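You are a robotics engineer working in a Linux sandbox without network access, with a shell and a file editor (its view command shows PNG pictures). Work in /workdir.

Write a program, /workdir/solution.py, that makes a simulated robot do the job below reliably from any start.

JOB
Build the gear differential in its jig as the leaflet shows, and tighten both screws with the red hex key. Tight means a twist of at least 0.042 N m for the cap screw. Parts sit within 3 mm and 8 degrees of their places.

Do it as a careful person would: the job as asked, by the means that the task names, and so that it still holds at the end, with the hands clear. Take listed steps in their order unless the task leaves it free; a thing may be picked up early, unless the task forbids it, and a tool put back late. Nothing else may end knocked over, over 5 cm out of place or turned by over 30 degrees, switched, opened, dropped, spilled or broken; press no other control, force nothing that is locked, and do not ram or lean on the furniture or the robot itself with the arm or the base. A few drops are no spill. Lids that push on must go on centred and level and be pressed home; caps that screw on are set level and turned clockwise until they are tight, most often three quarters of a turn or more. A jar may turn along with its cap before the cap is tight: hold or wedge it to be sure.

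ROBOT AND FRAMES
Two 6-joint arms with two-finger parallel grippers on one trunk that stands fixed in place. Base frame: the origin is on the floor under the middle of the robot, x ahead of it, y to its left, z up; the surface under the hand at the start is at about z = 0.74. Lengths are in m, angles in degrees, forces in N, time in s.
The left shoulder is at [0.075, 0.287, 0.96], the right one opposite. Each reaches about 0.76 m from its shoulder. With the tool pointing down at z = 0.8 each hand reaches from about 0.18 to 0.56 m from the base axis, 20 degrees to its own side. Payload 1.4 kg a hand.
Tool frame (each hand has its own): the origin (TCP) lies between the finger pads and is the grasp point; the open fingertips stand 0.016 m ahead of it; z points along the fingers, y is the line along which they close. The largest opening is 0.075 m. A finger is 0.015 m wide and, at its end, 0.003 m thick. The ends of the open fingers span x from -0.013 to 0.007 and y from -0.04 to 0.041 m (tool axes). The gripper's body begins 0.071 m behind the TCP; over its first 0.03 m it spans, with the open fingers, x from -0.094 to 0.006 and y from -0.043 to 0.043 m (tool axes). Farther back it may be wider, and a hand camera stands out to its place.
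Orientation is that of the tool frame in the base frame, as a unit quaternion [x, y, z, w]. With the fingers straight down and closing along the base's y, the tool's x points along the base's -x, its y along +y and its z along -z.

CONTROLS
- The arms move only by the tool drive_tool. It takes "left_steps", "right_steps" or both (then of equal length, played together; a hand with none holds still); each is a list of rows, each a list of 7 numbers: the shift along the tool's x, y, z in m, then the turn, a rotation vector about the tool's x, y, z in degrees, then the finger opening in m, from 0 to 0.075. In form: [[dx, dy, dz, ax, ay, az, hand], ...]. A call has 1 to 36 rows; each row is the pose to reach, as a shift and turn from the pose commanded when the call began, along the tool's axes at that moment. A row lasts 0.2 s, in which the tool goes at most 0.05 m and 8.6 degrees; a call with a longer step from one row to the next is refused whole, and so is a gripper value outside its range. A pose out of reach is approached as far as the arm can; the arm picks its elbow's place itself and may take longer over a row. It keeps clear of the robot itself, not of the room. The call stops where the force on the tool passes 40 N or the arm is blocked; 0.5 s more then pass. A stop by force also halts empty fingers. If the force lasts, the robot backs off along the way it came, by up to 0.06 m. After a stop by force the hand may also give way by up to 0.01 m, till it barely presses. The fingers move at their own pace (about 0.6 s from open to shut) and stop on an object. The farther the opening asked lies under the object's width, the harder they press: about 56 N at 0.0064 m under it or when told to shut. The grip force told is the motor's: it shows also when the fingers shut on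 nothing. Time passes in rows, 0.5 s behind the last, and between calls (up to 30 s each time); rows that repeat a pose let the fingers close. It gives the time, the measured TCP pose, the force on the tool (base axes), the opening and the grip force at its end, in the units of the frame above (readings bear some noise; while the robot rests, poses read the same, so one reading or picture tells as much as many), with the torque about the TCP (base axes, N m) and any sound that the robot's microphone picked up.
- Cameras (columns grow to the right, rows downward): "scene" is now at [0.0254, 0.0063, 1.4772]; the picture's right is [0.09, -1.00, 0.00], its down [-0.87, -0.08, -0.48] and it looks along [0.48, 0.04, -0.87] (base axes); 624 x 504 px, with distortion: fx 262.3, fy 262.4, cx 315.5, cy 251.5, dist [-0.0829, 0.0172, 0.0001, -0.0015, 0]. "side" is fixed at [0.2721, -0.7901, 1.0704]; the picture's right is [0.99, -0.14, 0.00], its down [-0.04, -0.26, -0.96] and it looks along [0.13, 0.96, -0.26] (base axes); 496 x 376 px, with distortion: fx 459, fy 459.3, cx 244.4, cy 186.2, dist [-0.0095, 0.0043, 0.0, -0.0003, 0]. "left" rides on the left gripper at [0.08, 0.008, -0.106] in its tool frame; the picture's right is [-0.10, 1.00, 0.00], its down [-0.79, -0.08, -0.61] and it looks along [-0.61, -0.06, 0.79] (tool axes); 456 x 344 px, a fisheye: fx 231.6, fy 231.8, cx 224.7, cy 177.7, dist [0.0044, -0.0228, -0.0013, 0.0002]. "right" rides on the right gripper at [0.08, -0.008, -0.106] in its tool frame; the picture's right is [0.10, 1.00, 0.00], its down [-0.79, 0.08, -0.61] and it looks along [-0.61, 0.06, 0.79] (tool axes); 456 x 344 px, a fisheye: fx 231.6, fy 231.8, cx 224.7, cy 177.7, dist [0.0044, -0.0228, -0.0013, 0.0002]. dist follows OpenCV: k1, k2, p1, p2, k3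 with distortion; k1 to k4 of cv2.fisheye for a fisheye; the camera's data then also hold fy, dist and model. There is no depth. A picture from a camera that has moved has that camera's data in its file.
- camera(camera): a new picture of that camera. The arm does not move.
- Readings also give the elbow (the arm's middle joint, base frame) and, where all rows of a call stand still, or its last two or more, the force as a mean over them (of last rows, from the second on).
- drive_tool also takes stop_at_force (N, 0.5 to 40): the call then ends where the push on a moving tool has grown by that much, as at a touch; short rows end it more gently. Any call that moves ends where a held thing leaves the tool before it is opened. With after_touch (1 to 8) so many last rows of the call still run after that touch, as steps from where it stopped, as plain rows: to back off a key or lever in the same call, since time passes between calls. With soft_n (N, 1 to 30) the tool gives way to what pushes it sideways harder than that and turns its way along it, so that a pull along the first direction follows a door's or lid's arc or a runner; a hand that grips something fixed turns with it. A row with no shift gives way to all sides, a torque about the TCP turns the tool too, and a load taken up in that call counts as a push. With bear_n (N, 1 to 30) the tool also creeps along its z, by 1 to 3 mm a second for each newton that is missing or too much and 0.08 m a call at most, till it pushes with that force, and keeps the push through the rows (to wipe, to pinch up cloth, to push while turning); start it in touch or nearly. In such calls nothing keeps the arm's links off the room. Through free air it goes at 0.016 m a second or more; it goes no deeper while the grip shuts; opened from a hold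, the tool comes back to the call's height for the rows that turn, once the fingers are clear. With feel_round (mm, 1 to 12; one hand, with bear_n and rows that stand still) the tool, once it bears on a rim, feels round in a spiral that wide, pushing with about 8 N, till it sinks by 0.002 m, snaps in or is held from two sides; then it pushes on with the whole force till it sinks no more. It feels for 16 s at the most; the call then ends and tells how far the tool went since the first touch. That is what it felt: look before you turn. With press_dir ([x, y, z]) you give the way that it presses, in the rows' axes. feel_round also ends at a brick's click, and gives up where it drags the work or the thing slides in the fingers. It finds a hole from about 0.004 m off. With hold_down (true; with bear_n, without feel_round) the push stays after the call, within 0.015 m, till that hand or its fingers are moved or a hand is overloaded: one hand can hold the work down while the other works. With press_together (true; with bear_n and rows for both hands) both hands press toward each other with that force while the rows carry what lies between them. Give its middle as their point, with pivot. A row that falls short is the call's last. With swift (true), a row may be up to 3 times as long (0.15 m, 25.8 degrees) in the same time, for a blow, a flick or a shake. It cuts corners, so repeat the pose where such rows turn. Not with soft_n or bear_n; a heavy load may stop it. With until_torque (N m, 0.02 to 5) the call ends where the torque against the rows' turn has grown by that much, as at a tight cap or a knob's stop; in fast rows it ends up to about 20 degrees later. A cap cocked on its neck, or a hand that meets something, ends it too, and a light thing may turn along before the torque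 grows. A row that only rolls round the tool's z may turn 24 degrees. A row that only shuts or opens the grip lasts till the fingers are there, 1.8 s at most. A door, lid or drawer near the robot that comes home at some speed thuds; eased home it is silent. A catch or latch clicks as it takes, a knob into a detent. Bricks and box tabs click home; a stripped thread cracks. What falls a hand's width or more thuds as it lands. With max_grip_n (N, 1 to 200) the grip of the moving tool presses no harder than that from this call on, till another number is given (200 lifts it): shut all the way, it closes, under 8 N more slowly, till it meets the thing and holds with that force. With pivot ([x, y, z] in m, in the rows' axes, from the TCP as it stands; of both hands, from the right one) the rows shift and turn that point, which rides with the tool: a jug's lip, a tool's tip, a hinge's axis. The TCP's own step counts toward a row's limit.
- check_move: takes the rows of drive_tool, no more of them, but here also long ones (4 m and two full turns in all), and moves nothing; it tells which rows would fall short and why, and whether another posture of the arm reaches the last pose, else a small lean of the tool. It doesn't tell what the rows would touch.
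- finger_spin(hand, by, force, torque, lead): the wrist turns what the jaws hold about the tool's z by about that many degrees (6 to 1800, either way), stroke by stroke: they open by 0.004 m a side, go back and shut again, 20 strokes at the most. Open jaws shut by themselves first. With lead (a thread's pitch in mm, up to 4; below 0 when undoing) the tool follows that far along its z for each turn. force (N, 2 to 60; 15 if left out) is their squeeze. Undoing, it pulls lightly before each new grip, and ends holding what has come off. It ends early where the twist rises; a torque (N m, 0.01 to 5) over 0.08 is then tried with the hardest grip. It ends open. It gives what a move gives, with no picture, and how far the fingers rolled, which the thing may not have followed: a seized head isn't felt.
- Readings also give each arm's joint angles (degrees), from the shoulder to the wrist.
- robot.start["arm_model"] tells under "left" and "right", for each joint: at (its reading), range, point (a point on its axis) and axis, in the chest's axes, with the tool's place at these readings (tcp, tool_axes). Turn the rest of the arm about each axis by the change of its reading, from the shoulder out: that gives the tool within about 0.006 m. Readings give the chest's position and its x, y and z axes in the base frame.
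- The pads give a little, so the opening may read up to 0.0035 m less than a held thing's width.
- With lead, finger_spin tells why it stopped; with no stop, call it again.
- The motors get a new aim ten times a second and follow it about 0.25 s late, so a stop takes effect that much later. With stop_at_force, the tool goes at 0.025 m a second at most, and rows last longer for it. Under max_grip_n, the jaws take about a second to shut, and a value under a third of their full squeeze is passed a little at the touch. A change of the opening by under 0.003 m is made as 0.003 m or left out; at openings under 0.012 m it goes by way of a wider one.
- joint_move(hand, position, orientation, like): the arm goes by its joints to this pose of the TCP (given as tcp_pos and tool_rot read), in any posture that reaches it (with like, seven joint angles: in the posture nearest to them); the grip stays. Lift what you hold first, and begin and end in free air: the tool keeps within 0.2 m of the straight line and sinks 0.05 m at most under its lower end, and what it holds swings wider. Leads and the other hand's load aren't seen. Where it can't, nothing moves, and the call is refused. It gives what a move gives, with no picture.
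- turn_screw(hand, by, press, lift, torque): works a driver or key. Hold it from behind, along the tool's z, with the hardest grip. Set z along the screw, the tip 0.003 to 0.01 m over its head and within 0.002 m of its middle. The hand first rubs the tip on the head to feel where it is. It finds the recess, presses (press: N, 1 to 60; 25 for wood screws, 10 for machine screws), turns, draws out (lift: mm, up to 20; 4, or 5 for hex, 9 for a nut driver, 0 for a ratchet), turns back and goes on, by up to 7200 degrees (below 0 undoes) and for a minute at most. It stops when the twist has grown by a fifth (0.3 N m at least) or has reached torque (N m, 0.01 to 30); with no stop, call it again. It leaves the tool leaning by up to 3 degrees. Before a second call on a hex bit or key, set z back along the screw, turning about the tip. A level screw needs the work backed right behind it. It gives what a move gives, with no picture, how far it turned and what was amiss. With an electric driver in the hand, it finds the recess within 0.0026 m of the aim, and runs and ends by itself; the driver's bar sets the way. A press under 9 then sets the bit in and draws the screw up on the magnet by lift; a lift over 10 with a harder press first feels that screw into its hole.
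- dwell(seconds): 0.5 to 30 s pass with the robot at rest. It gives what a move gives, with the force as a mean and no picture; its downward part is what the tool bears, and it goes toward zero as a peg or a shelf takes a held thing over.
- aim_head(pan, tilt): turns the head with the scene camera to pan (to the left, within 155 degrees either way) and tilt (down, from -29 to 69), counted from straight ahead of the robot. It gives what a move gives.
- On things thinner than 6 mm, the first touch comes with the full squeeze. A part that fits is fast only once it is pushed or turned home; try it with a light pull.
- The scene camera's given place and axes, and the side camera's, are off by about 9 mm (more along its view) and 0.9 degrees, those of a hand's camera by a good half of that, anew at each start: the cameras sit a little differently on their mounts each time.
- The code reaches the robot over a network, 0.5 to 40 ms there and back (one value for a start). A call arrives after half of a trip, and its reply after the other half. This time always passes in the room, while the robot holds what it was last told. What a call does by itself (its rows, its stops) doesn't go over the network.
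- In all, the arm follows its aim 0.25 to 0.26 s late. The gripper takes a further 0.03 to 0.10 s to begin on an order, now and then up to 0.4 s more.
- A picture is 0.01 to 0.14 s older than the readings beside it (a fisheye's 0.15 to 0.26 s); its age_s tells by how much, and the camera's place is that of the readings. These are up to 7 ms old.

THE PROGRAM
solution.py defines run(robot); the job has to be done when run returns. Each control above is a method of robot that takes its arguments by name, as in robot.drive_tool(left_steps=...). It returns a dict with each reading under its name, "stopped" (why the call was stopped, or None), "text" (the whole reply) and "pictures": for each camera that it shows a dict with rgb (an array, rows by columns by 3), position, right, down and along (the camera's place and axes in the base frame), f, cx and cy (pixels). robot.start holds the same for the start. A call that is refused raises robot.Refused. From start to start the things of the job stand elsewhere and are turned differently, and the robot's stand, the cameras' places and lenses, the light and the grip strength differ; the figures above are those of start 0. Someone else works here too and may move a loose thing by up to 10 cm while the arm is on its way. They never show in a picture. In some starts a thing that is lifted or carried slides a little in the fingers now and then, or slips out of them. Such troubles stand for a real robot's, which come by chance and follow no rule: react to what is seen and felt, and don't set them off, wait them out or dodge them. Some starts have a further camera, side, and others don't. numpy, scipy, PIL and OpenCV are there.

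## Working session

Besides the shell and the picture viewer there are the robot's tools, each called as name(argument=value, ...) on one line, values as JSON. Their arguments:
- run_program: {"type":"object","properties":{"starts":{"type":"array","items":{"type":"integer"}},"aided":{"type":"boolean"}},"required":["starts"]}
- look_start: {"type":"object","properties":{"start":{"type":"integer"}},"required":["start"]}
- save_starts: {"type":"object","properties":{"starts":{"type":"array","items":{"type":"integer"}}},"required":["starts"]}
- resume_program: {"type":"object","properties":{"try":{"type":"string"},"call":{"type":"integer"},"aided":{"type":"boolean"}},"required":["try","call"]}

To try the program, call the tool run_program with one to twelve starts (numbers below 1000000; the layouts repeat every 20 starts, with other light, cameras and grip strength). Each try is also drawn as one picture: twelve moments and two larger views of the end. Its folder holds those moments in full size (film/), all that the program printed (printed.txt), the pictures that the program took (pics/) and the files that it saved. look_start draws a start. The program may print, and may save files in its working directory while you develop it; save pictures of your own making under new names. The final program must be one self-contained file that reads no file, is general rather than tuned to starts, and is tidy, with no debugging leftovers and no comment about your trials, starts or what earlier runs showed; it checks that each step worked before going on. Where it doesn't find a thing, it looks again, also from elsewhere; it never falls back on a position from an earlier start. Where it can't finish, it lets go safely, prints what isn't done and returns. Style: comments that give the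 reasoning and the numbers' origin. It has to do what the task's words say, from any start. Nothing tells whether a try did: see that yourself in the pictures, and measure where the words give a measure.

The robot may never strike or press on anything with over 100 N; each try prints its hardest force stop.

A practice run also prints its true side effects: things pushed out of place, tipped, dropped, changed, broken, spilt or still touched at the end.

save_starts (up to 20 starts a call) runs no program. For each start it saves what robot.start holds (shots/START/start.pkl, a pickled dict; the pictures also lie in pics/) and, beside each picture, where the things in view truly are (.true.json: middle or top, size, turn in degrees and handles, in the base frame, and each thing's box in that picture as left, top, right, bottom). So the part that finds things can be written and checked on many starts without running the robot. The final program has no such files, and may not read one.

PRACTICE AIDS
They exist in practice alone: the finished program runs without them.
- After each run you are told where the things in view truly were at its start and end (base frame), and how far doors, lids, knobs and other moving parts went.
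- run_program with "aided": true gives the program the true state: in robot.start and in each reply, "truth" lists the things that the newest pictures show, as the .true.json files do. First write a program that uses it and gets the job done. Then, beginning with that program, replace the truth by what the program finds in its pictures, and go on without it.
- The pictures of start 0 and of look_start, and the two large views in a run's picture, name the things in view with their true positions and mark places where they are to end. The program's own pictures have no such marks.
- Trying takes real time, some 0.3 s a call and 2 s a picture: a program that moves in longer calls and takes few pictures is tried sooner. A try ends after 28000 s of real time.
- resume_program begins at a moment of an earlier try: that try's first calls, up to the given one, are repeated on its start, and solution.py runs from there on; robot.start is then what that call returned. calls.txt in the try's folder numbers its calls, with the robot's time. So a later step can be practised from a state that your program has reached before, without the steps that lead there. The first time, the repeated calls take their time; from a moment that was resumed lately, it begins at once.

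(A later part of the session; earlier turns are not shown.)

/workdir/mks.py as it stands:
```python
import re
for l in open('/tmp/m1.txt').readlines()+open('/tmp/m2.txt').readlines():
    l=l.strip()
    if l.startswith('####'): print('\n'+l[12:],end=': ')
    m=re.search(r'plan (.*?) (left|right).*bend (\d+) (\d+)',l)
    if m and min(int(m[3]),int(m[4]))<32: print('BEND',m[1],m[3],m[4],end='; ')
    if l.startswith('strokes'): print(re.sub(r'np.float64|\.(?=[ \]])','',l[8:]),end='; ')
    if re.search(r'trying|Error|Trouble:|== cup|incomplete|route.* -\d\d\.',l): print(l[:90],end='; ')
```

run_program(starts=[120,122,123,124,125,126,129,130,133,134,138,139], aided=true)

```text
start 120: the program ran to its end; ended at 1061 s after 634 calls; force stops 0; side effects: none; picture: runs/038_start120/film.png
truly, at the start (base frame, m): differential case middle [0.248, 0.132, 0.762], turned 120.0 degrees; sun gear middle [0.38, 0.352, 0.759], turned 91.0 degrees; planet cross middle [0.464, 0.134, 0.751], turned -44.0 degrees; sun gear middle [0.418, 0.265, 0.767], turned -86.0 degrees; gasket middle [0.289, -0.126, 0.758], turned -90.0 degrees; ring gear middle [0.464, -0.109, 0.75], turned -40.0 degrees; hub bearing middle [0.276, -0.196, 0.76], turned -90.0 degrees; drive cup middle [0.322, 0.218, 0.759], turned -171.0 degrees; cap screw middle [0.391, -0.162, 0.757], turned 123.0 degrees; cap screw middle [0.303, -0.295, 0.749], turned -140.0 degrees; red hex key middle [0.389, -0.218, 0.795], turned -90.0 degrees; differential jig middle [0.355, 0.02, 0.761], turned -90.0 degrees; flange board middle [0.334, -0.171, 0.762], turned -90.0 degrees; gear board middle [0.366, 0.206, 0.759], turned -86.0 degrees; differential leaflet middle [0.668,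 -0.021, 0.873], turned -77.0 degrees
truly, at the end (base frame, m): differential case middle [0.355, 0.02, 0.791], turned 89.0 degrees; sun gear middle [0.38, 0.352, 0.759], turned 91.0 degrees; planet cross middle [0.464, 0.134, 0.751], turned -44.0 degrees; sun gear middle [0.418, 0.265, 0.767], turned -86.0 degrees; gasket middle [0.355, 0.02, 0.808], turned -91.0 degrees; ring gear middle [0.355, 0.02, 0.819], turned -1.0 degrees; hub bearing middle [0.276, -0.196, 0.76], turned -90.0 degrees; drive cup middle [0.322, 0.218, 0.759], turned -171.0 degrees; cap screw middle [0.391, -0.162, 0.757], turned 123.0 degrees; cap screw middle [0.356, 0.042, 0.81], turned -20.0 degrees; red hex key middle [0.39, -0.218, 0.795], turned -90.0 degrees; gear board middle [0.366, 0.206, 0.759], turned -86.0 degrees; flange board middle [0.334, -0.171, 0.762], turned -90.0 degrees; towel tray middle [0.275, -0.795, 0.755], turned -90.0 degrees

start 122: the program crashed; ended at 1351 s after 791 calls; force stops 0; side effects: dif key is still touched; picture: runs/038_start122/film.png
truly, at the start (base frame, m): differential case middle [0.256, 0.288, 0.762], turned 46.0 degrees; sun gear middle [0.347, 0.262, 0.767], turned 3.0 degrees; planet cross middle [0.399, 0.151, 0.758], turned 133.0 degrees; sun gear middle [0.4, 0.225, 0.767], turned -94.0 degrees; gasket middle [0.316, -0.203, 0.758], turned -88.0 degrees; ring gear middle [0.431, -0.202, 0.758], turned 43.0 degrees; hub bearing middle [0.305, -0.273, 0.76], turned -88.0 degrees; drive cup middle [0.236, 0.177, 0.748], turned -96.0 degrees; red hex key middle [0.419, -0.293, 0.795], turned -88.0 degrees; flange board middle [0.362, -0.246, 0.762], turned -88.0 degrees; differential jig middle [0.355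, -0.03, 0.761], turned -90.0 degrees; gear board middle [0.342, 0.174, 0.759], turned -94.0 degrees; differential leaflet middle [0.658, -0.021, 0.873], turned -85.0 degrees
truly, at the end (base frame, m): differential case middle [0.355, -0.03, 0.791], turned -91.0 degrees; sun gear middle [0.347, 0.262, 0.767], turned 3.0 degrees; planet cross middle [0.399, 0.151, 0.758], turned 133.0 degrees; sun gear middle [0.4, 0.225, 0.767], turned -94.0 degrees; gasket middle [0.355, -0.03, 0.808], turned -92.0 degrees; ring gear middle [0.355, -0.03, 0.819], turned 89.0 degrees; hub bearing middle [0.305, -0.273, 0.76], turned -88.0 degrees; drive cup middle [0.236, 0.177, 0.748], turned -96.0 degrees; cap screw middle [0.378, -0.14, 0.749], turned -110.0 degrees; cap screw middle [0.356, -0.008, 0.81], turned 119.0 degrees; red hex key middle [0.417, -0.289, 0.834], turned -87.0 degrees; flange board middle [0.362, -0.246, 0.762], turned -88.0 degrees; differential jig middle [0.355, -0.03, 0.761], turned -90.0 degrees; differential leaflet middle [0.658, -0.021, 0.873], turned -85.0 degrees; gear board middle [0.342, 0.174, 0.759], turned -94.0 degrees
Traceback (most recent call last):
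  File "solution.py", line 3012, in run
    try: _run(Rec(robot))
         ~~~~^^^^^^^^^^^^
  File "solution.py", line 2882, in run
    builder.build()
    ~~~~~~~~~~~~~^^
  File "solution.py", line 2860, in build
    self.attempt(*step)
    ~~~~~~~~~~~~^^^^^^^
  File "solution.py", line 2847, in attempt
    return step(*arguments)
  File "solution.py", line 2626, in return_key
    self.insert(hand, "key", self.berth(hand, inv(self.load(hand)[1]), self.homes["key"])[1])
    ~~~~~~~~~~~^^^^^^^^^^^^^^^^^^^^^^^^^^^^^^^^^^^^^^^^^^^^^^^^^^^^^^^^^^^^^^^^^^^^^^^^^^^^^^
  File "solution.py", line 2363, in insert
    self.enter(hand, name, fold, height, max(fit.drop, height - 0.006))
    ~~~~~~~~~~^^^^^^^^^^^^^^^^^^^^^^^^^^^^^^^^^^^^^^^^^^^^^^^^^^^^^^^^^
  File "solution.py", line 2341, in enter
    self.hover(hand, goal(height), foot, allow, GAP)
    ~~~~~~~~~~^^^^^^^^^^^^^^^^^^^^^^^^^^^^^^^^^^^^^^
  File "solution.py", line 2318, in hover
    hand.settle(lifted(goal, way * height / way[2]), point + way * height / way[2], allow)
    ~~~~~~~~~~~^^^^^^^^^^^^^^^^^^^^^^^^^^^^^^^^^^^^^^^^^^^^^^^^^^^^^^^^^^^^^^^^^^^^^^^^^^^
  File "solution.py", line 1055, in settle
    self.inch(best[1])
    ~~~~~~~~~^^^^^^^^^
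  File "solution.py", line 1025, in inch
    self.play([before + np.where(rows > i, kick, step) for i in range(rows[step != 0].max() + 2)])
    ~~~~~~~~~^^^^^^^^^^^^^^^^^^^^^^^^^^^^^^^^^^^^^^^^^^^^^^^^^^^^^^^^^^^^^^^^^^^^^^^^^^^^^^^^^^^^^
  File "solution.py", line 950, in play
    reply = self.call("drive_tool", **{self.name + "_steps": np.array(rows).tolist()})
  File "solution.py", line 921, in call
    reply = getattr(self.robot, control)(**arguments)
  File "solution.py", line 2916, in f
    s.n+=1;s.put(name,k,r)
           ~~~~~^^^^^^^^^^
  File "solution.py", line 3017, in _put2
    if s.t>1350: print('DEV ABORT');raise SystemError('too long')
                                    ^^^^^^^^^^^^^^^^^^^^^^^^^^^^^
SystemError: too long

start 123: the program crashed; ended at 1351 s after 675 calls; force stops 0; side effects: none; picture: runs/038_start123/film.png
truly, at the start (base frame, m): differential case middle [0.3, 0.126, 0.77], turned -84.0 degrees; sun gear middle [0.355, 0.226, 0.767], turned 13.0 degrees; planet cross middle [0.421, 0.083, 0.755], turned 15.0 degrees; sun gear middle [0.416, 0.23, 0.767], turned -78.0 degrees; gasket middle [0.321, -0.171, 0.758], turned -95.0 degrees; ring gear middle [0.461, -0.141, 0.756], turned 44.0 degrees; hub bearing middle [0.302, -0.24, 0.76], turned -95.0 degrees; drive cup middle [0.373, 0.162, 0.759], turned 102.0 degrees; cap screw middle [0.421, -0.343, 0.749], turned 178.0 degrees; cap screw middle [0.285, -0.352, 0.749], turned 102.0 degrees; red hex key middle [0.413, -0.272, 0.795], turned -95.0 degrees; differential jig middle [0.355, -0.03, 0.761], turned -90.0 degrees; gear board middle [0.374, 0.165, 0.759], turned -78.0 degrees; flange board middle [0.362, -0.22, 0.762], turned -95.0 degrees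; differential leaflet middle [0.681, -0.066, 0.873], turned -91.0 degrees
truly, at the end (base frame, m): differential case middle [0.355, -0.03, 0.791], turned -92.0 degrees; sun gear middle [0.355, 0.226, 0.767], turned 13.0 degrees; planet cross middle [0.421, 0.083, 0.755], turned 15.0 degrees; sun gear middle [0.416, 0.23, 0.767], turned -78.0 degrees; gasket middle [0.355, -0.03, 0.808], turned -92.0 degrees; ring gear middle [0.355, -0.03, 0.819], turned 88.0 degrees; hub bearing middle [0.302, -0.24, 0.76], turned -95.0 degrees; drive cup middle [0.373, 0.162, 0.759], turned 102.0 degrees; cap screw middle [0.356, -0.008, 0.81], turned -104.0 degrees; cap screw middle [0.285, -0.352, 0.749], turned 102.0 degrees; flange board middle [0.362, -0.22, 0.762], turned -95.0 degrees; differential jig middle [0.355, -0.03, 0.761], turned -90.0 degrees; differential leaflet middle [0.681, -0.066, 0.873], turned -91.0 degrees; gear board middle [0.374, 0.165, 0.759], turned -78.0 degrees; red hex key middle [0.162, 0.124, 0.787], turned 168.0 degrees
Traceback (most recent call last):
  File "solution.py", line 3012, in run
    try: _run(Rec(robot))
         ~~~~^^^^^^^^^^^^
  File "solution.py", line 2882, in run
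    builder.build()
    ~~~~~~~~~~~~~^^
  File "solution.py", line 2860, in build
    self.attempt(*step)
    ~~~~~~~~~~~~^^^^^^^
  File "solution.py", line 2847, in attempt
    return step(*arguments)
  File "solution.py", line 2628, in return_key
    elif not self.sits(self.study("key")):
                       ~~~~~~~~~~^^^^^^^
  File "solution.py", line 1842, in study
    self.hunt(name)
    ~~~~~~~~~^^^^^^
  File "solution.py", line 1833, in hunt
    views += self.survey(stations)
             ~~~~~~~~~~~^^^^^^^^^^
  File "solution.py", line 1773, in survey
    views += self.behold(hand, point, side * course, slope, distance)
             ~~~~~~~~~~~^^^^^^^^^^^^^^^^^^^^^^^^^^^^^^^^^^^^^^^^^^^^^
  File "solution.py", line 1322, in behold
    if not self.travel(hand, T, False):
           ~~~~~~~~~~~^^^^^^^^^^^^^^^^
  File "solution.py", line 1292, in travel
    hand.glide(path, 0.03 if self.world.held(hand) else 0.04)
    ~~~~~~~~~~^^^^^^^^^^^^^^^^^^^^^^^^^^^^^^^^^^^^^^^^^^^^^^^
  File "solution.py", line 1000, in glide
    reply = self.play(commands + commands[-1:] * 2 + [path[-1]])
  File "solution.py", line 950, in play
    reply = self.call("drive_tool", **{self.name + "_steps": np.array(rows).tolist()})
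  File "solution.py", line 921, in call
    reply = getattr(self.robot, control)(**arguments)
  File "solution.py", line 2916, in f
    s.n+=1;s.put(name,k,r)
           ~~~~~^^^^^^^^^^
  File "solution.py", line 3017, in _put2
    if s.t>1350: print('DEV ABORT');raise SystemError('too long')
                                    ^^^^^^^^^^^^^^^^^^^^^^^^^^^^^
SystemError: too long

start 124: the program ran to its end; ended at 1021 s after 478 calls; force stops 0; side effects: none; picture: runs/038_start124/film.png
truly, at the start (base frame, m): differential case middle [0.435, 0.044, 0.766], turned 11.0 degrees; sun gear middle [0.466, 0.32, 0.759], turned -108.0 degrees; planet cross middle [0.546, 0.165, 0.755], turned -80.0 degrees; sun gear middle [0.548, 0.23, 0.767], turned -90.0 degrees; gasket middle [0.444, -0.2, 0.758], turned -89.0 degrees; ring gear middle [0.565, -0.153, 0.758], turned -15.0 degrees; hub bearing middle [0.432, -0.27, 0.76], turned -89.0 degrees; drive cup middle [0.386, 0.223, 0.748], turned 90.0 degrees; cap screw middle [0.45, -0.157, 0.757], turned 169.0 degrees; cap screw middle [0.514, -0.363, 0.749], turned -110.0 degrees; red hex key middle [0.545, -0.292, 0.795], turned -89.0 degrees; flange board middle [0.49, -0.244, 0.762], turned -89.0 degrees; differential jig middle [0.505, -0.03, 0.761], turned -90.0 degrees; gear board middle [0.493, 0.175, 0.759], turned -90.0 degrees
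truly, at the end (base frame, m): differential case middle [0.505, -0.03, 0.791], turned -90.0 degrees; sun gear middle [0.395, 0.333, 0.759], turned -92.0 degrees; planet cross middle [0.546, 0.165, 0.755], turned -80.0 degrees; sun gear middle [0.548, 0.23, 0.767], turned -90.0 degrees; gasket middle [0.509, -0.034, 0.817], turned -108.0 degrees; ring gear middle [0.565, -0.153, 0.758], turned -15.0 degrees; hub bearing middle [0.432, -0.27, 0.76], turned -89.0 degrees; drive cup middle [0.386, 0.223, 0.748], turned 90.0 degrees; cap screw middle [0.45, -0.157, 0.757], turned 169.0 degrees; cap screw middle [0.514, -0.363, 0.749], turned -110.0 degrees; red hex key middle [0.545, -0.292, 0.795], turned -89.0 degrees; flange board middle [0.49, -0.244, 0.762], turned -89.0 degrees; gear board middle [0.493, 0.175, 0.759], turned -90.0 degrees

start 125: the program crashed; ended at 1353 s after 743 calls; force stops 0; side effects: none; picture: runs/038_start125/film.png
truly, at the start (base frame, m): differential case middle [0.346, 0.064, 0.762], turned -171.0 degrees; sun gear middle [0.576, 0.315, 0.759], turned 129.0 degrees; planet cross middle [0.367, 0.235, 0.748], turned -38.0 degrees; sun gear middle [0.51, 0.185, 0.767], turned -90.0 degrees; gasket middle [0.375, -0.245, 0.758], turned -84.0 degrees; ring gear middle [0.461, -0.236, 0.758], turned -84.0 degrees; hub bearing middle [0.37, -0.316, 0.76], turned -84.0 degrees; drive cup middle [0.456, 0.027, 0.751], turned -167.0 degrees; cap screw middle [0.555, -0.199, 0.749], turned -11.0 degrees; cap screw middle [0.449, -0.365, 0.757], turned 123.0 degrees; red hex key middle [0.484, -0.327, 0.795], turned -84.0 degrees; flange board middle [0.424, -0.285, 0.762], turned -84.0 degrees; differential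 jig middle [0.455, -0.08, 0.761], turned -90.0 degrees; gear board middle [0.455, 0.13, 0.759], turned -90.0 degrees; differential leaflet middle [0.736, -0.162, 0.873], turned -79.0 degrees
truly, at the end (base frame, m): differential case middle [0.455, -0.08, 0.791], turned 89.0 degrees; sun gear middle [0.576, 0.315, 0.759], turned 129.0 degrees; planet cross middle [0.367, 0.235, 0.748], turned -38.0 degrees; sun gear middle [0.51, 0.185, 0.767], turned -90.0 degrees; gasket middle [0.455, -0.08, 0.808], turned -91.0 degrees; ring gear middle [0.455, -0.08, 0.819], turned 179.0 degrees; hub bearing middle [0.37, -0.316, 0.76], turned -84.0 degrees; drive cup middle [0.456, 0.027, 0.751], turned -167.0 degrees; cap screw middle [0.555, -0.199, 0.749], turned -11.0 degrees; cap screw middle [0.455, -0.058, 0.81], turned -94.0 degrees; red hex key middle [0.274, -0.073, 0.747], turned -10.0 degrees; differential jig middle [0.455, -0.08, 0.761], turned -90.0 degrees; flange board middle [0.424, -0.285, 0.762], turned -84.0 degrees; gear board middle [0.455, 0.13, 0.759], turned -90.0 degrees
Traceback (most recent call last):
  File "solution.py", line 3012, in run
    try: _run(Rec(robot))
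         ~~~~^^^^^^^^^^^^
  File "solution.py", line 2882, in run
    builder.build()
    ~~~~~~~~~~~~~^^
  File "solution.py", line 2860, in build
    self.attempt(*step)
    ~~~~~~~~~~~~^^^^^^^
  File "solution.py", line 2847, in attempt
    return step(*arguments)
  File "solution.py", line 2629, in return_key
    self.put_in("key")
    ~~~~~~~~~~~^^^^^^^
  File "solution.py", line 2469, in put_in
    hand, fold = self.fetch(name)
                 ~~~~~~~~~~^^^^^^
  File "solution.py", line 2451, in fetch
    thing = self.study(name)
  File "solution.py", line 1845, in study
    views = self.look_round(point, (-55, 55, 0), 25, 0.18, thing)
  File "solution.py", line 1820, in look_round
    return sum((self.behold(hand, point, course + turn, slope, distance, *wanted) for turn in turns), [])
  File "solution.py", line 1820, in <genexpr>
    return sum((self.behold(hand, point, course + turn, slope, distance, *wanted) for turn in turns), [])
                ~~~~~~~~~~~^^^^^^^^^^^^^^^^^^^^^^^^^^^^^^^^^^^^^^^^^^^^^^^^^^^^^^
  File "solution.py", line 1322, in behold
    if not self.travel(hand, T, False):
           ~~~~~~~~~~~^^^^^^^^^^^^^^^^
  File "solution.py", line 1292, in travel
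    hand.glide(path, 0.03 if self.world.held(hand) else 0.04)
    ~~~~~~~~~~^^^^^^^^^^^^^^^^^^^^^^^^^^^^^^^^^^^^^^^^^^^^^^^
  File "solution.py", line 1000, in glide
    reply = self.play(commands + commands[-1:] * 2 + [path[-1]])
  File "solution.py", line 950, in play
    reply = self.call("drive_tool", **{self.name + "_steps": np.array(rows).tolist()})
  File "solution.py", line 921, in call
    reply = getattr(self.robot, control)(**arguments)
  File "solution.py", line 2916, in f
    s.n+=1;s.put(name,k,r)
           ~~~~~^^^^^^^^^^
  File "solution.py", line 3017, in _put2
    if s.t>1350: print('DEV ABORT');raise SystemError('too long')
                                    ^^^^^^^^^^^^^^^^^^^^^^^^^^^^^
SystemError: too long

start 126: the program crashed; ended at 1354 s after 788 calls; force stops 0; side effects: dif key is still touched; picture: runs/038_start126/film.png
truly, at the start (base frame, m): differential case middle [0.421, 0.207, 0.766], turned -177.0 degrees; sun gear middle [0.435, 0.484, 0.759], turned -30.0 degrees; planet cross middle [0.414, 0.356, 0.755], turned 26.0 degrees; sun gear middle [0.5, 0.377, 0.767], turned -92.0 degrees; gasket middle [0.416, -0.053, 0.758], turned -93.0 degrees; ring gear middle [0.555, -0.064, 0.758], turned -60.0 degrees; hub bearing middle [0.399, -0.122, 0.76], turned -93.0 degrees; drive cup middle [0.518, 0.431, 0.748], turned -5.0 degrees; differential jig middle [0.455, 0.12, 0.761], turned -90.0 degrees; gear board middle [0.442, 0.324, 0.759], turned -92.0 degrees; red hex key middle [0.511, -0.151, 0.795], turned -93.0 degrees; towel tray middle [0.375, -0.695, 0.755], turned -90.0 degrees; flange board middle [0.458, -0.1, 0.762], turned -93.0 degrees
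truly, at the end (base frame, m): differential case middle [0.455, 0.12, 0.791], turned 91.0 degrees; sun gear middle [0.435, 0.484, 0.759], turned -30.0 degrees; planet cross middle [0.414, 0.356, 0.755], turned 26.0 degrees; sun gear middle [0.5, 0.377, 0.767], turned -92.0 degrees; gasket middle [0.455, 0.12, 0.808], turned -179.0 degrees; ring gear middle [0.455, 0.12, 0.819], turned 91.0 degrees; hub bearing middle [0.399, -0.122, 0.76], turned -93.0 degrees; drive cup middle [0.518, 0.431, 0.748], turned -5.0 degrees; cap screw middle [0.545, 0.016, 0.749], turned -79.0 degrees; cap screw middle [0.454, 0.142, 0.814], turned -111.0 degrees; red hex key middle [0.455, 0.139, 0.88], turned 38.0 degrees; flange board middle [0.458, -0.1, 0.762], turned -93.0 degrees; differential jig middle [0.455, 0.12, 0.761], turned -90.0 degrees; gear board middle [0.442, 0.324, 0.759], turned -92.0 degrees; differential leaflet middle [0.755, 0.108, 0.873], turned -102.0 degrees
Traceback (most recent call last):
  File "solution.py", line 3012, in run
    try: _run(Rec(robot))
         ~~~~^^^^^^^^^^^^
  File "solution.py", line 2882, in run
    builder.build()
    ~~~~~~~~~~~~~^^
  File "solution.py", line 2860, in build
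    self.attempt(*step)
    ~~~~~~~~~~~~^^^^^^^
  File "solution.py", line 2847, in attempt
    return step(*arguments)
  File "solution.py", line 2776, in tighten
    ends, patience = self.gauge(hand, name), 9
                     ~~~~~~~~~~^^^^^^^^^^^^
  File "solution.py", line 2668, in gauge
    self.observe(hand, tip + 0.03 * Z, 0.1)
    ~~~~~~~~~~~~^^^^^^^^^^^^^^^^^^^^^^^^^^^
  File "solution.py", line 2199, in observe
    views = self.behold(other, point, course, slope, 0.26, thing, across=-math.copysign(0.9, other.chain.base[1]))
  File "solution.py", line 1322, in behold
    if not self.travel(hand, T, False):
           ~~~~~~~~~~~^^^^^^^^^^^^^^^^
  File "solution.py", line 1292, in travel
    hand.glide(path, 0.03 if self.world.held(hand) else 0.04)
    ~~~~~~~~~~^^^^^^^^^^^^^^^^^^^^^^^^^^^^^^^^^^^^^^^^^^^^^^^
  File "solution.py", line 1000, in glide
    reply = self.play(commands + commands[-1:] * 2 + [path[-1]])
  File "solution.py", line 950, in play
    reply = self.call("drive_tool", **{self.name + "_steps": np.array(rows).tolist()})
  File "solution.py", line 921, in call
    reply = getattr(self.robot, control)(**arguments)
  File "solution.py", line 2916, in f
    s.n+=1;s.put(name,k,r)
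           ~~~~~^^^^^^^^^^
  File "solution.py", line 3017, in _put2
    if s.t>1350: print('DEV ABORT');raise SystemError('too long')
                                    ^^^^^^^^^^^^^^^^^^^^^^^^^^^^^
SystemError: too long

start 129: the program crashed; ended at 1351 s after 846 calls; force stops 0; side effects: dif key is still touched; picture: runs/038_start129/film.png
truly, at the start (base frame, m): differential case middle [0.451, 0.243, 0.77], turned 177.0 degrees; sun gear middle [0.429, 0.459, 0.759], turned 26.0 degrees; planet cross middle [0.546, 0.288, 0.751], turned 134.0 degrees; sun gear middle [0.515, 0.363, 0.767], turned -98.0 degrees; gasket middle [0.409, -0.062, 0.758], turned -82.0 degrees; ring gear middle [0.553, -0.008, 0.756], turned 63.0 degrees; hub bearing middle [0.406, -0.133, 0.76], turned -82.0 degrees; drive cup middle [0.501, 0.434, 0.751], turned 112.0 degrees; cap screw middle [0.407, -0.187, 0.757], turned -10.0 degrees; red hex key middle [0.521, -0.141, 0.795], turned -82.0 degrees; differential jig middle [0.455, 0.12, 0.761], turned -90.0 degrees; flange board middle [0.46, -0.101, 0.762], turned -82.0 degrees; gear board middle [0.453, 0.317, 0.759], turned -98.0 degrees; differential leaflet middle [0.735, 0.198, 0.873], turned -84.0 degrees
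truly, at the end (base frame, m): differential case middle [0.455, 0.12, 0.791], turned 90.0 degrees; sun gear middle [0.429, 0.459, 0.759], turned 26.0 degrees; planet cross middle [0.546, 0.288, 0.751], turned 134.0 degrees; sun gear middle [0.515, 0.363, 0.767], turned -98.0 degrees; gasket middle [0.455, 0.12, 0.808], turned -89.0 degrees; ring gear middle [0.455, 0.12, 0.819], turned 90.0 degrees; hub bearing middle [0.406, -0.133, 0.76], turned -82.0 degrees; drive cup middle [0.501, 0.434, 0.751], turned 112.0 degrees; cap screw middle [0.455, 0.142, 0.81], turned -39.0 degrees; red hex key middle [0.453, 0.141, 0.874], turned 33.0 degrees; differential jig middle [0.455, 0.12, 0.761], turned -90.0 degrees; gear board middle [0.453, 0.317, 0.759], turned -98.0 degrees; differential leaflet middle [0.735, 0.198, 0.873], turned -84.0 degrees; flange board middle [0.46, -0.101, 0.762], turned -82.0 degrees; towel tray middle [0.375, -0.695, 0.755], turned -90.0 degrees
Traceback (most recent call last):
  File "solution.py", line 3012, in run
    try: _run(Rec(robot))
         ~~~~^^^^^^^^^^^^
  File "solution.py", line 2882, in run
    builder.build()
    ~~~~~~~~~~~~~^^
  File "solution.py", line 2860, in build
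    self.attempt(*step)
    ~~~~~~~~~~~~^^^^^^^
  File "solution.py", line 2847, in attempt
    return step(*arguments)
  File "solution.py", line 2782, in tighten
    off, facing = self.feel(hand, name, shift, angle, ends, 2.2 * MM if thread.felt else 4 * MM)
                  ~~~~~~~~~^^^^^^^^^^^^^^^^^^^^^^^^^^^^^^^^^^^^^^^^^^^^^^^^^^^^^^^^^^^^^^^^^^^^^
  File "solution.py", line 2679, in feel
    self.swing(hand, self.head(name) + shift + (height + 0.003) * Z, angle, ends)
    ~~~~~~~~~~^^^^^^^^^^^^^^^^^^^^^^^^^^^^^^^^^^^^^^^^^^^^^^^^^^^^^^^^^^^^^^^^^^^
  File "solution.py", line 2642, in swing
    hand.glide(hand.follow([*way, goal]), 0.04)
    ~~~~~~~~~~^^^^^^^^^^^^^^^^^^^^^^^^^^^^^^^^^
  File "solution.py", line 1000, in glide
    reply = self.play(commands + commands[-1:] * 2 + [path[-1]])
  File "solution.py", line 950, in play
    reply = self.call("drive_tool", **{self.name + "_steps": np.array(rows).tolist()})
  File "solution.py", line 921, in call
    reply = getattr(self.robot, control)(**arguments)
  File "solution.py", line 2916, in f
    s.n+=1;s.put(name,k,r)
           ~~~~~^^^^^^^^^^
  File "solution.py", line 3017, in _put2
    if s.t>1350: print('DEV ABORT');raise SystemError('too long')
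                                    ^^^^^^^^^^^^^^^^^^^^^^^^^^^^^
SystemError: too long

start 130: the program ran to its end; ended at 616 s after 321 calls; force stops 0; side effects: none; picture: runs/038_start130/film.png
truly, at the start (base frame, m): differential case middle [0.321, 0.183, 0.77], turned 64.0 degrees; sun gear middle [0.368, 0.299, 0.767], turned 71.0 degrees; planet cross middle [0.512, 0.194, 0.748], turned -29.0 degrees; sun gear middle [0.449, 0.285, 0.767], turned -83.0 degrees; gasket middle [0.363, -0.12, 0.758], turned -91.0 degrees; ring gear middle [0.502, -0.13, 0.758], turned 92.0 degrees; hub bearing middle [0.349, -0.19, 0.76], turned -91.0 degrees; drive cup middle [0.419, 0.226, 0.759], turned -47.0 degrees; cap screw middle [0.298, -0.092, 0.749], turned -30.0 degrees; cap screw middle [0.379, -0.296, 0.749], turned 40.0 degrees; red hex key middle [0.461, -0.215, 0.795], turned -91.0 degrees; gear board middle [0.401, 0.224, 0.759], turned -83.0 degrees; flange board middle [0.407, -0.166, 0.762], turned -91.0 degrees; differential jig middle [0.405, 0.02, 0.761], turned -90.0 degrees; differential leaflet middle [0.73, -0.035, 0.873], turned -76.0 degrees
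truly, at the end (base frame, m): differential case middle [0.405, 0.02, 0.791], turned 89.0 degrees; sun gear middle [0.368, 0.299, 0.767], turned 71.0 degrees; planet cross middle [0.512, 0.194, 0.748], turned -29.0 degrees; sun gear middle [0.449, 0.285, 0.767], turned -83.0 degrees; gasket middle [0.405, 0.02, 0.808], turned -1.0 degrees; ring gear middle [0.405, 0.02, 0.819], turned 89.0 degrees; hub bearing middle [0.349, -0.19, 0.76], turned -91.0 degrees; drive cup middle [0.419, 0.226, 0.759], turned -47.0 degrees; cap screw middle [0.298, -0.092, 0.749], turned -30.0 degrees; cap screw middle [0.257, 0.03, 0.743], turned 120.0 degrees; red hex key middle [0.461, -0.215, 0.795], turned -91.0 degrees; gear board middle [0.401, 0.224, 0.759], turned -83.0 degrees; flange board middle [0.407, -0.166, 0.762], turned -91.0 degrees

start 133: the program ran to its end; ended at 1152 s after 680 calls; force stops 0; side effects: none; picture: runs/038_start133/film.png
truly, at the start (base frame, m): differential case middle [0.229, 0.267, 0.762], turned -95.0 degrees; sun gear middle [0.321, 0.251, 0.767], turned -110.0 degrees; planet cross middle [0.381, 0.085, 0.751], turned 65.0 degrees; sun gear middle [0.401, 0.233, 0.767], turned -92.0 degrees; gasket middle [0.291, -0.18, 0.758], turned -88.0 degrees; ring gear middle [0.397, -0.141, 0.758], turned -78.0 degrees; hub bearing middle [0.281, -0.251, 0.76], turned -88.0 degrees; drive cup middle [0.458, 0.278, 0.751], turned -44.0 degrees; cap screw middle [0.265, -0.316, 0.757], turned -145.0 degrees; red hex key middle [0.395, -0.269, 0.795], turned -88.0 degrees; flange board middle [0.338, -0.224, 0.762], turned -88.0 degrees; differential jig middle [0.355, -0.03, 0.761], turned -90.0 degrees; gear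 board middle [0.345, 0.179, 0.759], turned -92.0 degrees; differential leaflet middle [0.651, -0.046, 0.873], turned -103.0 degrees
truly, at the end (base frame, m): differential case middle [0.354, -0.03, 0.791], turned 91.0 degrees; sun gear middle [0.321, 0.251, 0.767], turned -110.0 degrees; planet cross middle [0.381, 0.085, 0.751], turned 65.0 degrees; sun gear middle [0.401, 0.233, 0.767], turned -92.0 degrees; gasket middle [0.354, -0.03, 0.808], turned -89.0 degrees; ring gear middle [0.354, -0.03, 0.819], turned -89.0 degrees; hub bearing middle [0.281, -0.251, 0.76], turned -88.0 degrees; drive cup middle [0.458, 0.278, 0.751], turned -44.0 degrees; cap screw middle [0.354, -0.008, 0.81], turned 98.0 degrees; cap screw middle [0.349, -0.341, 0.749], turned 68.0 degrees; red hex key middle [0.396, -0.27, 0.795], turned -86.0 degrees; flange board middle [0.338, -0.224, 0.762], turned -88.0 degrees; gear board middle [0.345, 0.179, 0.759], turned -92.0 degrees

start 134: the program crashed; ended at 1350 s after 868 calls; force stops 0; side effects: dif key is still touched; picture: runs/038_start134/film.png
truly, at the start (base frame, m): differential case middle [0.33, 0.214, 0.77], turned 95.0 degrees; sun gear middle [0.335, 0.364, 0.767], turned -15.0 degrees; planet cross middle [0.498, 0.189, 0.751], turned 165.0 degrees; sun gear middle [0.46, 0.335, 0.767], turned -90.0 degrees; gasket middle [0.364, -0.101, 0.758], turned -88.0 degrees; ring gear middle [0.474, -0.068, 0.758], turned 90.0 degrees; hub bearing middle [0.353, -0.172, 0.76], turned -88.0 degrees; drive cup middle [0.473, 0.378, 0.751], turned -173.0 degrees; cap screw middle [0.496, -0.189, 0.757], turned 9.0 degrees; cap screw middle [0.435, -0.201, 0.757], turned -135.0 degrees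; red hex key middle [0.467, -0.191, 0.795], turned -88.0 degrees; differential jig middle [0.405, 0.07, 0.761], turned -90.0 degrees; flange board middle [0.411, -0.145, 0.762], turned -88.0 degrees; gear board middle [0.405, 0.28, 0.759], turned -90.0 degrees; differential leaflet middle [0.729, 0.068, 0.873], turned -86.0 degrees
truly, at the end (base frame, m): differential case middle [0.405, 0.07, 0.791], turned 90.0 degrees; sun gear middle [0.335, 0.364, 0.767], turned -15.0 degrees; planet cross middle [0.498, 0.189, 0.751], turned 165.0 degrees; sun gear middle [0.46, 0.335, 0.767], turned -90.0 degrees; gasket middle [0.405, 0.07, 0.808], turned -180.0 degrees; ring gear middle [0.405, 0.07, 0.819], turned 90.0 degrees; hub bearing middle [0.353, -0.171, 0.76], turned -88.0 degrees; drive cup middle [0.473, 0.378, 0.751], turned -173.0 degrees; cap screw middle [0.405, 0.092, 0.813], turned -77.0 degrees; cap screw middle [0.435, -0.201, 0.757], turned -135.0 degrees; red hex key middle [0.406, 0.094, 0.873], turned 19.0 degrees; differential jig middle [0.405, 0.07, 0.761], turned -90.0 degrees; gear board middle [0.405, 0.28, 0.759], turned -90.0 degrees; flange board middle [0.411, -0.145, 0.762], turned -88.0 degrees; differential leaflet middle [0.729, 0.068, 0.873], turned -86.0 degrees; towel tray middle [0.325, -0.745, 0.755], turned -90.0 degrees
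Traceback (most recent call last):
  File "solution.py", line 3012, in run
    try: _run(Rec(robot))
         ~~~~^^^^^^^^^^^^
  File "solution.py", line 2882, in run
    builder.build()
    ~~~~~~~~~~~~~^^
  File "solution.py", line 2860, in build
    self.attempt(*step)
    ~~~~~~~~~~~~^^^^^^^
  File "solution.py", line 2847, in attempt
    return step(*arguments)
  File "solution.py", line 2782, in tighten
    off, facing = self.feel(hand, name, shift, angle, ends, 2.2 * MM if thread.felt else 4 * MM)
                  ~~~~~~~~~^^^^^^^^^^^^^^^^^^^^^^^^^^^^^^^^^^^^^^^^^^^^^^^^^^^^^^^^^^^^^^^^^^^^^
  File "solution.py", line 2679, in feel
    self.swing(hand, self.head(name) + shift + (height + 0.003) * Z, angle, ends)
    ~~~~~~~~~~^^^^^^^^^^^^^^^^^^^^^^^^^^^^^^^^^^^^^^^^^^^^^^^^^^^^^^^^^^^^^^^^^^^
  File "solution.py", line 2642, in swing
    hand.glide(hand.follow([*way, goal]), 0.04)
    ~~~~~~~~~~^^^^^^^^^^^^^^^^^^^^^^^^^^^^^^^^^
  File "solution.py", line 1000, in glide
    reply = self.play(commands + commands[-1:] * 2 + [path[-1]])
  File "solution.py", line 950, in play
    reply = self.call("drive_tool", **{self.name + "_steps": np.array(rows).tolist()})
  File "solution.py", line 921, in call
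    reply = getattr(self.robot, control)(**arguments)
  File "solution.py", line 2916, in f
    s.n+=1;s.put(name,k,r)
           ~~~~~^^^^^^^^^^
  File "solution.py", line 3017, in _put2
    if s.t>1350: print('DEV ABORT');raise SystemError('too long')
                                    ^^^^^^^^^^^^^^^^^^^^^^^^^^^^^
SystemError: too long

start 138: the program crashed; ended at 1351 s after 689 calls; force stops 0; side effects: dif key is still touched; picture: runs/038_start138/film.png
truly, at the start (base frame, m): differential case middle [0.455, 0.051, 0.767], turned -175.0 degrees; sun gear middle [0.501, 0.231, 0.767], turned -167.0 degrees; planet cross middle [0.612, 0.137, 0.748], turned -29.0 degrees; sun gear middle [0.56, 0.235, 0.767], turned -90.0 degrees; gasket middle [0.41, -0.182, 0.758], turned -89.0 degrees; ring gear middle [0.527, -0.171, 0.758], turned -116.0 degrees; hub bearing middle [0.398, -0.252, 0.76], turned -89.0 degrees; drive cup middle [0.554, 0.103, 0.759], turned -158.0 degrees; cap screw middle [0.587, -0.287, 0.749], turned -13.0 degrees; cap screw middle [0.443, -0.308, 0.757], turned -104.0 degrees; red hex key middle [0.512, -0.273, 0.795], turned -89.0 degrees; flange board middle [0.456, -0.226, 0.762], turned -89.0 degrees; differential jig middle [0.505, -0.03, 0.761], turned -90.0 degrees; gear board middle [0.505, 0.18, 0.759], turned -90.0 degrees
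truly, at the end (base frame, m): differential case middle [0.505, -0.03, 0.791], turned -91.0 degrees; sun gear middle [0.501, 0.231, 0.767], turned -167.0 degrees; planet cross middle [0.612, 0.137, 0.748], turned -29.0 degrees; sun gear middle [0.56, 0.235, 0.767], turned -90.0 degrees; gasket middle [0.505, -0.03, 0.808], turned 179.0 degrees; ring gear middle [0.505, -0.03, 0.819], turned -91.0 degrees; hub bearing middle [0.398, -0.252, 0.76], turned -89.0 degrees; drive cup middle [0.554, 0.103, 0.759], turned -158.0 degrees; cap screw middle [0.587, -0.287, 0.749], turned -13.0 degrees; cap screw middle [0.506, -0.008, 0.815], turned -89.0 degrees; red hex key middle [0.505, -0.007, 0.877], turned -121.0 degrees; differential jig middle [0.505, -0.03, 0.761], turned -90.0 degrees; gear board middle [0.505, 0.18, 0.759], turned -90.0 degrees; flange board middle [0.456, -0.226, 0.762], turned -89.0 degrees; differential leaflet middle [0.804, -0.047, 0.873], turned -87.0 degrees
Traceback (most recent call last):
  File "solution.py", line 3012, in run
    try: _run(Rec(robot))
         ~~~~^^^^^^^^^^^^
  File "solution.py", line 2882, in run
    builder.build()
    ~~~~~~~~~~~~~^^
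  File "solution.py", line 2860, in build
    self.attempt(*step)
    ~~~~~~~~~~~~^^^^^^^
  File "solution.py", line 2847, in attempt
    return step(*arguments)
  File "solution.py", line 2776, in tighten
    ends, patience = self.gauge(hand, name), 9
                     ~~~~~~~~~~^^^^^^^^^^^^
  File "solution.py", line 2668, in gauge
    self.observe(hand, tip + 0.03 * Z, 0.1)
    ~~~~~~~~~~~~^^^^^^^^^^^^^^^^^^^^^^^^^^^
  File "solution.py", line 2204, in observe
    self.park(other)
    ~~~~~~~~~^^^^^^^
  File "solution.py", line 1300, in park
    self.travel(hand, place)
    ~~~~~~~~~~~^^^^^^^^^^^^^
  File "solution.py", line 1292, in travel
    hand.glide(path, 0.03 if self.world.held(hand) else 0.04)
    ~~~~~~~~~~^^^^^^^^^^^^^^^^^^^^^^^^^^^^^^^^^^^^^^^^^^^^^^^
  File "solution.py", line 1000, in glide
    reply = self.play(commands + commands[-1:] * 2 + [path[-1]])
  File "solution.py", line 950, in play
    reply = self.call("drive_tool", **{self.name + "_steps": np.array(rows).tolist()})
  File "solution.py", line 921, in call
    reply = getattr(self.robot, control)(**arguments)
  File "solution.py", line 2916, in f
    s.n+=1;s.put(name,k,r)
           ~~~~~^^^^^^^^^^
  File "solution.py", line 3017, in _put2
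    if s.t>1350: print('DEV ABORT');raise SystemError('too long')
                                    ^^^^^^^^^^^^^^^^^^^^^^^^^^^^^
SystemError: too long

start 139: the program ran to its end; ended at 1070 s after 643 calls; force stops 0; side effects: none; picture: runs/038_start139/film.png
truly, at the start (base frame, m): differential case middle [0.259, 0.27, 0.77], turned -31.0 degrees; sun gear middle [0.36, 0.36, 0.767], turned 87.0 degrees; planet cross middle [0.391, 0.24, 0.755], turned 105.0 degrees; sun gear middle [0.407, 0.316, 0.767], turned -102.0 degrees; gasket middle [0.281, -0.082, 0.758], turned -91.0 degrees; ring gear middle [0.373, -0.047, 0.758], turned -97.0 degrees; hub bearing middle [0.267, -0.152, 0.76], turned -91.0 degrees; drive cup middle [0.304, 0.166, 0.748], turned -17.0 degrees; cap screw middle [0.354, -0.289, 0.749], turned 167.0 degrees; red hex key middle [0.38, -0.176, 0.795], turned -91.0 degrees; flange board middle [0.326, -0.128, 0.762], turned -91.0 degrees; differential jig middle [0.355, 0.07, 0.761], turned -90.0 degrees; gear board middle [0.341, 0.274, 0.759], turned -102.0 degrees; differential leaflet middle [0.667, 0.061, 0.873], turned -77.0 degrees
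truly, at the end (base frame, m): differential case middle [0.355, 0.07, 0.791], turned -89.0 degrees; sun gear middle [0.36, 0.36, 0.767], turned 87.0 degrees; planet cross middle [0.391, 0.24, 0.755], turned 105.0 degrees; sun gear middle [0.407, 0.316, 0.767], turned -102.0 degrees; gasket middle [0.355, 0.07, 0.808], turned -89.0 degrees; ring gear middle [0.355, 0.07, 0.819], turned -179.0 degrees; hub bearing middle [0.267, -0.152, 0.76], turned -91.0 degrees; drive cup middle [0.304, 0.166, 0.748], turned -17.0 degrees; cap screw middle [0.456, -0.145, 0.749], turned 72.0 degrees; cap screw middle [0.355, 0.092, 0.81], turned -165.0 degrees; gear board middle [0.341, 0.274, 0.759], turned -102.0 degrees; red hex key middle [0.381, -0.177, 0.795], turned -95.0 degrees; flange board middle [0.326, -0.128, 0.762], turned -91.0 degrees; towel tray middle [0.275, -0.745, 0.755], turned -90.0 degrees; differential jig middle [0.355, 0.07, 0.761], turned -90.0 degrees
```

```bash
cd /workdir; python3 mks.py | tail -12; for s in 120 122 123 124 125 126 129 130 133 134 138 139; do f=runs/038_start$s/out.txt; echo "$s: $(grep -o 'CHECKPOINT .* t [0-9]*' $f | sed 's/CHECKPOINT //;s/ call [0-9]* t//' | tr '\n' ';') feels $(grep -c '^ feel' $f) strokes $(grep -A8 '^ feel' $f | grep -c 'misses 0') gauges $(grep -c '^sweep' $f) crept $(grep -c crept $f)"; grep "trying again\|Stopped" $f | cut -c1-120; done; head -1 runs/038_start120/out.txt
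```

```text
[180 180 180 180 180 180] [(3.8), (4.5)] False; [120 120 120 120  60 120] [(7.5), (8.3)] False; == cup calls 392 pics 197 t 860 cpu 231; 
15: [180 180 180 180 180 180] [(3.5), (4.3)] False; == cup calls 405 pics 204 t 915 cpu 86; 
16: [120 120 120 120 120 120] [(6.1), (6.8)] False; == cup calls 401 pics 197 t 853 cpu 116; 
17: [180 180 180 180 180 180] [(3.8), (4.5)] False; == cup calls 382 pics 193 t 856 cpu 174; 
18: [120 120 120 120  60 120] [(8.2), (8.9)] False; == cup calls 395 pics 208 t 881 cpu 211; 
19: [180 180 180 180 180 180] [(5.5), (6.1)] False; == cup calls 409 pics 206 t 915 cpu 244; 120: stock 60;case 169;gasket 252;ring 331;first screw 523;first screw tight 1010;key drop 1010;key back 1055; feels 24 strokes 13 gauges 1 crept 1
the first screw has slipped out; trying again
122: stock 63;case 272;gasket 349;ring 425;first screw 591;first screw tight 1132;key drop 1132; feels 19 strokes 13 gauges 3 crept 3
stopped in row 8 (left hand): the held thing left the tool; the commanded pose is now the measured one; trying again
the first screw has slipped out; trying again
123: stock 62;case 164;gasket 223;ring 299;first screw 373;first screw tight 788;key drop 802; feels 16 strokes 13 gauges 1 crept 1
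the key has slipped out; trying again
the key can't be made out; trying again
124: stock 60;case 219; feels 0 strokes 0 gauges 0 crept 0
stopped in row 2 (right hand): the held thing left the tool; the commanded pose is now the measured one; trying again
the gasket was not found; trying again
the gasket was not found; trying again
Stopped, as the gasket was not found. Not done: gasket, ring, first screw, first screw tight, key drop, key back
125: stock 63;case 169;gasket 245;ring 316;first screw 529;first screw tight 987;key drop 1003; feels 17 strokes 13 gauges 1 crept 1
the key has slipped out; trying again
no grip on the key; trying again
126: stock 158;case 337;gasket 484;ring 652;first screw 738; feels 32 strokes 4 gauges 7 crept 1
129: stock 65;case 163;gasket 251;ring 381;first screw 468; feels 46 strokes 18 gauges 7 crept 1
130: stock 152;case 231;gasket 304;ring 377; feels 0 strokes 0 gauges 0 crept 0
the first screw sits askew in the fingers, and the arm would have to stretch too far; trying again
no grip on the first screw; trying again
no grip on the first screw; trying again
Stopped, as no grip on the first screw. Not done: first screw, first screw tight, key drop, key back
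133: stock 61;case 206;gasket 288;ring 364;first screw 480;first screw tight 1039;key drop 1039;key back 1146; feels 25 strokes 14 gauges 2 crept 1
134: stock 62;case 161;gasket 232;ring 390;first screw 489; feels 37 strokes 17 gauges 6 crept 14
the key does not sit right; trying again
138: stock 63;case 501;gasket 690;ring 772;first screw 842; feels 5 strokes 0 gauges 15 crept 39
stopped in row 6 (right hand): the held thing left the tool; the commanded pose is now the measured one; trying again
the gasket does not sit right; trying again
139: stock 65;case 173;gasket 247;ring 338;first screw 438;first screw tight 1019;key drop 1019;key back 1063; feels 28 strokes 19 gauges 1 crept 1
layout 0 /workdir/runs/038_start120
```

```bash
cd /workdir; python3 ks.py 038_start120
```

```text
plan key right 3.75 [ 17. 22. 112. 41. -10. -77.] [ 17. 21. 111. 44. -10. -77.] 0.029 bend 99 97 lean 10 [ 0. 0. -4.] to [ 404. -2
crept 0.63 [ 0.3 -1.3 -1.8] 672
observed [ 0.2 0.8 0.5 1.1 -0.3 1.6] at point [0. 0.2 0.5]
observed [ 0.6 -0.3 0.3 -0.2 -0.6 -0.9] at point [ 0.2 -0.2 0.3]
sweep first screw right [496. 316.]
1 a500/502 t-0.0 s0.0,1.8 hv0.9,0.8,5.4 rd-0.8,0.8,-2.0 OFF -0.8,1.0,-1.1 |   c15/37/0 r75/-38/1
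2 a500/502 t-1.1 s0.0,0.0 hv0.3,0.7,2.3 rd-0.9,-0.4,-2.1 OFF -0.1,-0.2,-1.3 |   c15/39/0 r75/-38/0
3 a478/479 t-1.4 s0.0,0.0 hv0.4,0.6,3.0 rd-1.5,-0.5,-3.0 OFF -1.0,-0.5,-2.5 | -0.3,1.2,1.0 lag 0.4 c14/-126/0 r74/137/0
4 a498/500 t-1.7 s-0.8,-0.2 hv0.5,0.5,3.4 rd-1.4,-0.7,-0.7 OFF -1.9,0.1,0.3 |   c14/-126/0 r72/-41/1
5 a498/501 t-1.5 s-0.8,-0.5 hv0.6,0.2,1.0 rd-0.5,-0.5,-0.9 OFF -1.3,0.6,-0.0 |   c14/-126/0 r74/-39/1
6 a496/498 t-1.5 s-0.8,-0.5 hv0.4,0.6,2.8 rd-1.2,-1.4,-3.4 OFF -0.9,-0.7,-2.4 | -0.3,-0.5,0.9 lag 0.4 c14/55/0 r72/138/0
7 a496/498 t-1.8 s-0.8,-0.5 hv0.4,0.4,3.2 rd-1.3,-1.2,-3.5 OFF -0.8,-0.7,-2.4 | -0.8,-0.6,1.0 lag 0.5 c14/-125/0 r72/139/0
8 a496/497 t-2.1 s-0.8,-0.8 hv0.7,0.3,2.5 rd-0.4,-1.7,-1.1 OFF -0.1,-1.5,-0.0 |   c14/-125/0 r73/-43/0
9 a496/498 t-2.1 s-0.8,-0.5 hv0.6,0.4,3.1 rd-1.2,-1.2,-3.4 OFF -0.9,-0.6,-2.5 | -0.8,-0.1,0.8 lag 0.4 c13/53/0 r73/137/0
10 a496/496 t-2.4 s-1.0,-0.5 hv0.6,0.4,3.2 rd-1.1,-1.1,-3.2 OFF -1.0,-0.7,-2.5 | -0.2,-0.5,0.5 lag 0.4 c13/-125/0 r72/137/0
11 a496/500 t-2.6 s-1.0,-0.8 hv0.5,0.6,2.0 rd-1.2,-0.9,-3.4 OFF -0.9,-0.2,-2.6 | -0.2,-0.3,0.9 lag 0.4 c13/56/0 r75/138/0
12 a494/494 t-3.0 s-1.0,-0.5 hv0.5,0.4,1.4 rd-1.1,-0.9,-2.9 OFF -0.8,-0.2,-1.8 | -0.6,-0.1,0.3 lag 0.8 c12/-122/0 r74/139/0
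13 a496/499 t-3.1 s-1.0,-0.2 hv0.4,0.4,1.3 rd-1.0,-0.9,-1.6 OFF -1.8,0.8,-0.5 |   c12/-122/0 r78/-41/1
14 a496/498 t-3.2 s-0.8,-0.2 hv0.3,0.5,2.1 rd-1.4,-1.2,-3.7 OFF -0.9,-0.3,-2.7 | -0.6,-0.2,0.8 lag 0.5 c12/55/0 r72/138/0
15 a494/494 t-3.5 s-0.8,-0.2 hv0.5,0.3,3.2 rd-1.0,-0.8,-2.4 OFF -0.7,-0.2,-1.6 | -0.4,-0.6,-0.4 lag 0.6 c11/-122/0 r71/139/0
16 a498/500 t-3.5 s-0.8,-0.2 hv0.5,0.6,1.5 rd-0.7,-0.8,-4.0 OFF -0.6,0.5,-3.1 | -0.9,-0.4,0.7 lag 0.3 c11/55/0 r74/137/0
17 a496/498 t-4.0 s-0.8,0.0 hv0.5,0.4,1.0 rd-0.7,-0.1,-1.1 OFF -2.2,0.1,-0.6 |   c11/55/0 r72/-42/1
18 a496/499 t-4.2 s-0.8,0.0 hv0.2,0.6,3.6 rd-1.1,-1.3,-1.6 OFF -0.5,-0.9,-0.4 |   c11/55/0 r72/-41/1
19 a496/499 t-4.3 s-0.8,0.2 hv0.5,0.3,2.4 rd-0.8,-0.5,-2.9 OFF -0.6,0.5,-2.7 | -0.5,-0.3,0.2 lag 0.5 c11/-125/0 r71/139/0
20 a496/494 t-4.6 s-0.8,0.2 hv0.8,0.5,0.7 rd-0.2,-0.3,-1.5 OFF -0.7,2.1,-0.4 |   c11/-125/0 r74/-46/0
21 a496/496 t-4.7 s-0.8,0.2 hv0.3,0.5,2.2 rd-0.6,-0.4,-3.3 OFF -0.6,0.7,-2.6 | -0.0,-0.4,0.5 lag 0.4 c10/53/0 r71/138/0
22 a498/501 t-5.0 s-0.8,0.5 hv0.2,0.6,3.6 rd-1.2,0.2,-0.8 OFF -1.6,0.8,-0.3 |   c10/53/0 r70/-39/0
23 a496/497 t-5.1 s-0.5,0.5 hv0.5,0.4,2.7 rd-1.0,-0.8,-1.0 OFF -0.6,-1.0,-0.1 |   c10/53/0 r71/-44/0
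24 a496/499 t-5.1 s-0.5,0.5 hv0.6,0.4,2.3 rd-0.6,-0.5,-3.4 OFF -0.5,0.5,-2.6 | 2.3,-1.6,0.0 lag 1.6 c10/-20/0 r64/-111/1
=== CHECKPOINT first screw tight call 607 t 1010.5 real 2151 cpu 156 MB 318
=== CHECKPOINT key drop call 607 t 1010.5 real 2151 cpu 156 MB 318
observed [ 0.1 -1.8 -0.4 -1.4 -0.1 -0.2] at point [ 0.1 -1.8 -0.4]
=== CHECKPOINT key back call 632 t 1055.0 real 2212 cpu 160 MB 318
```

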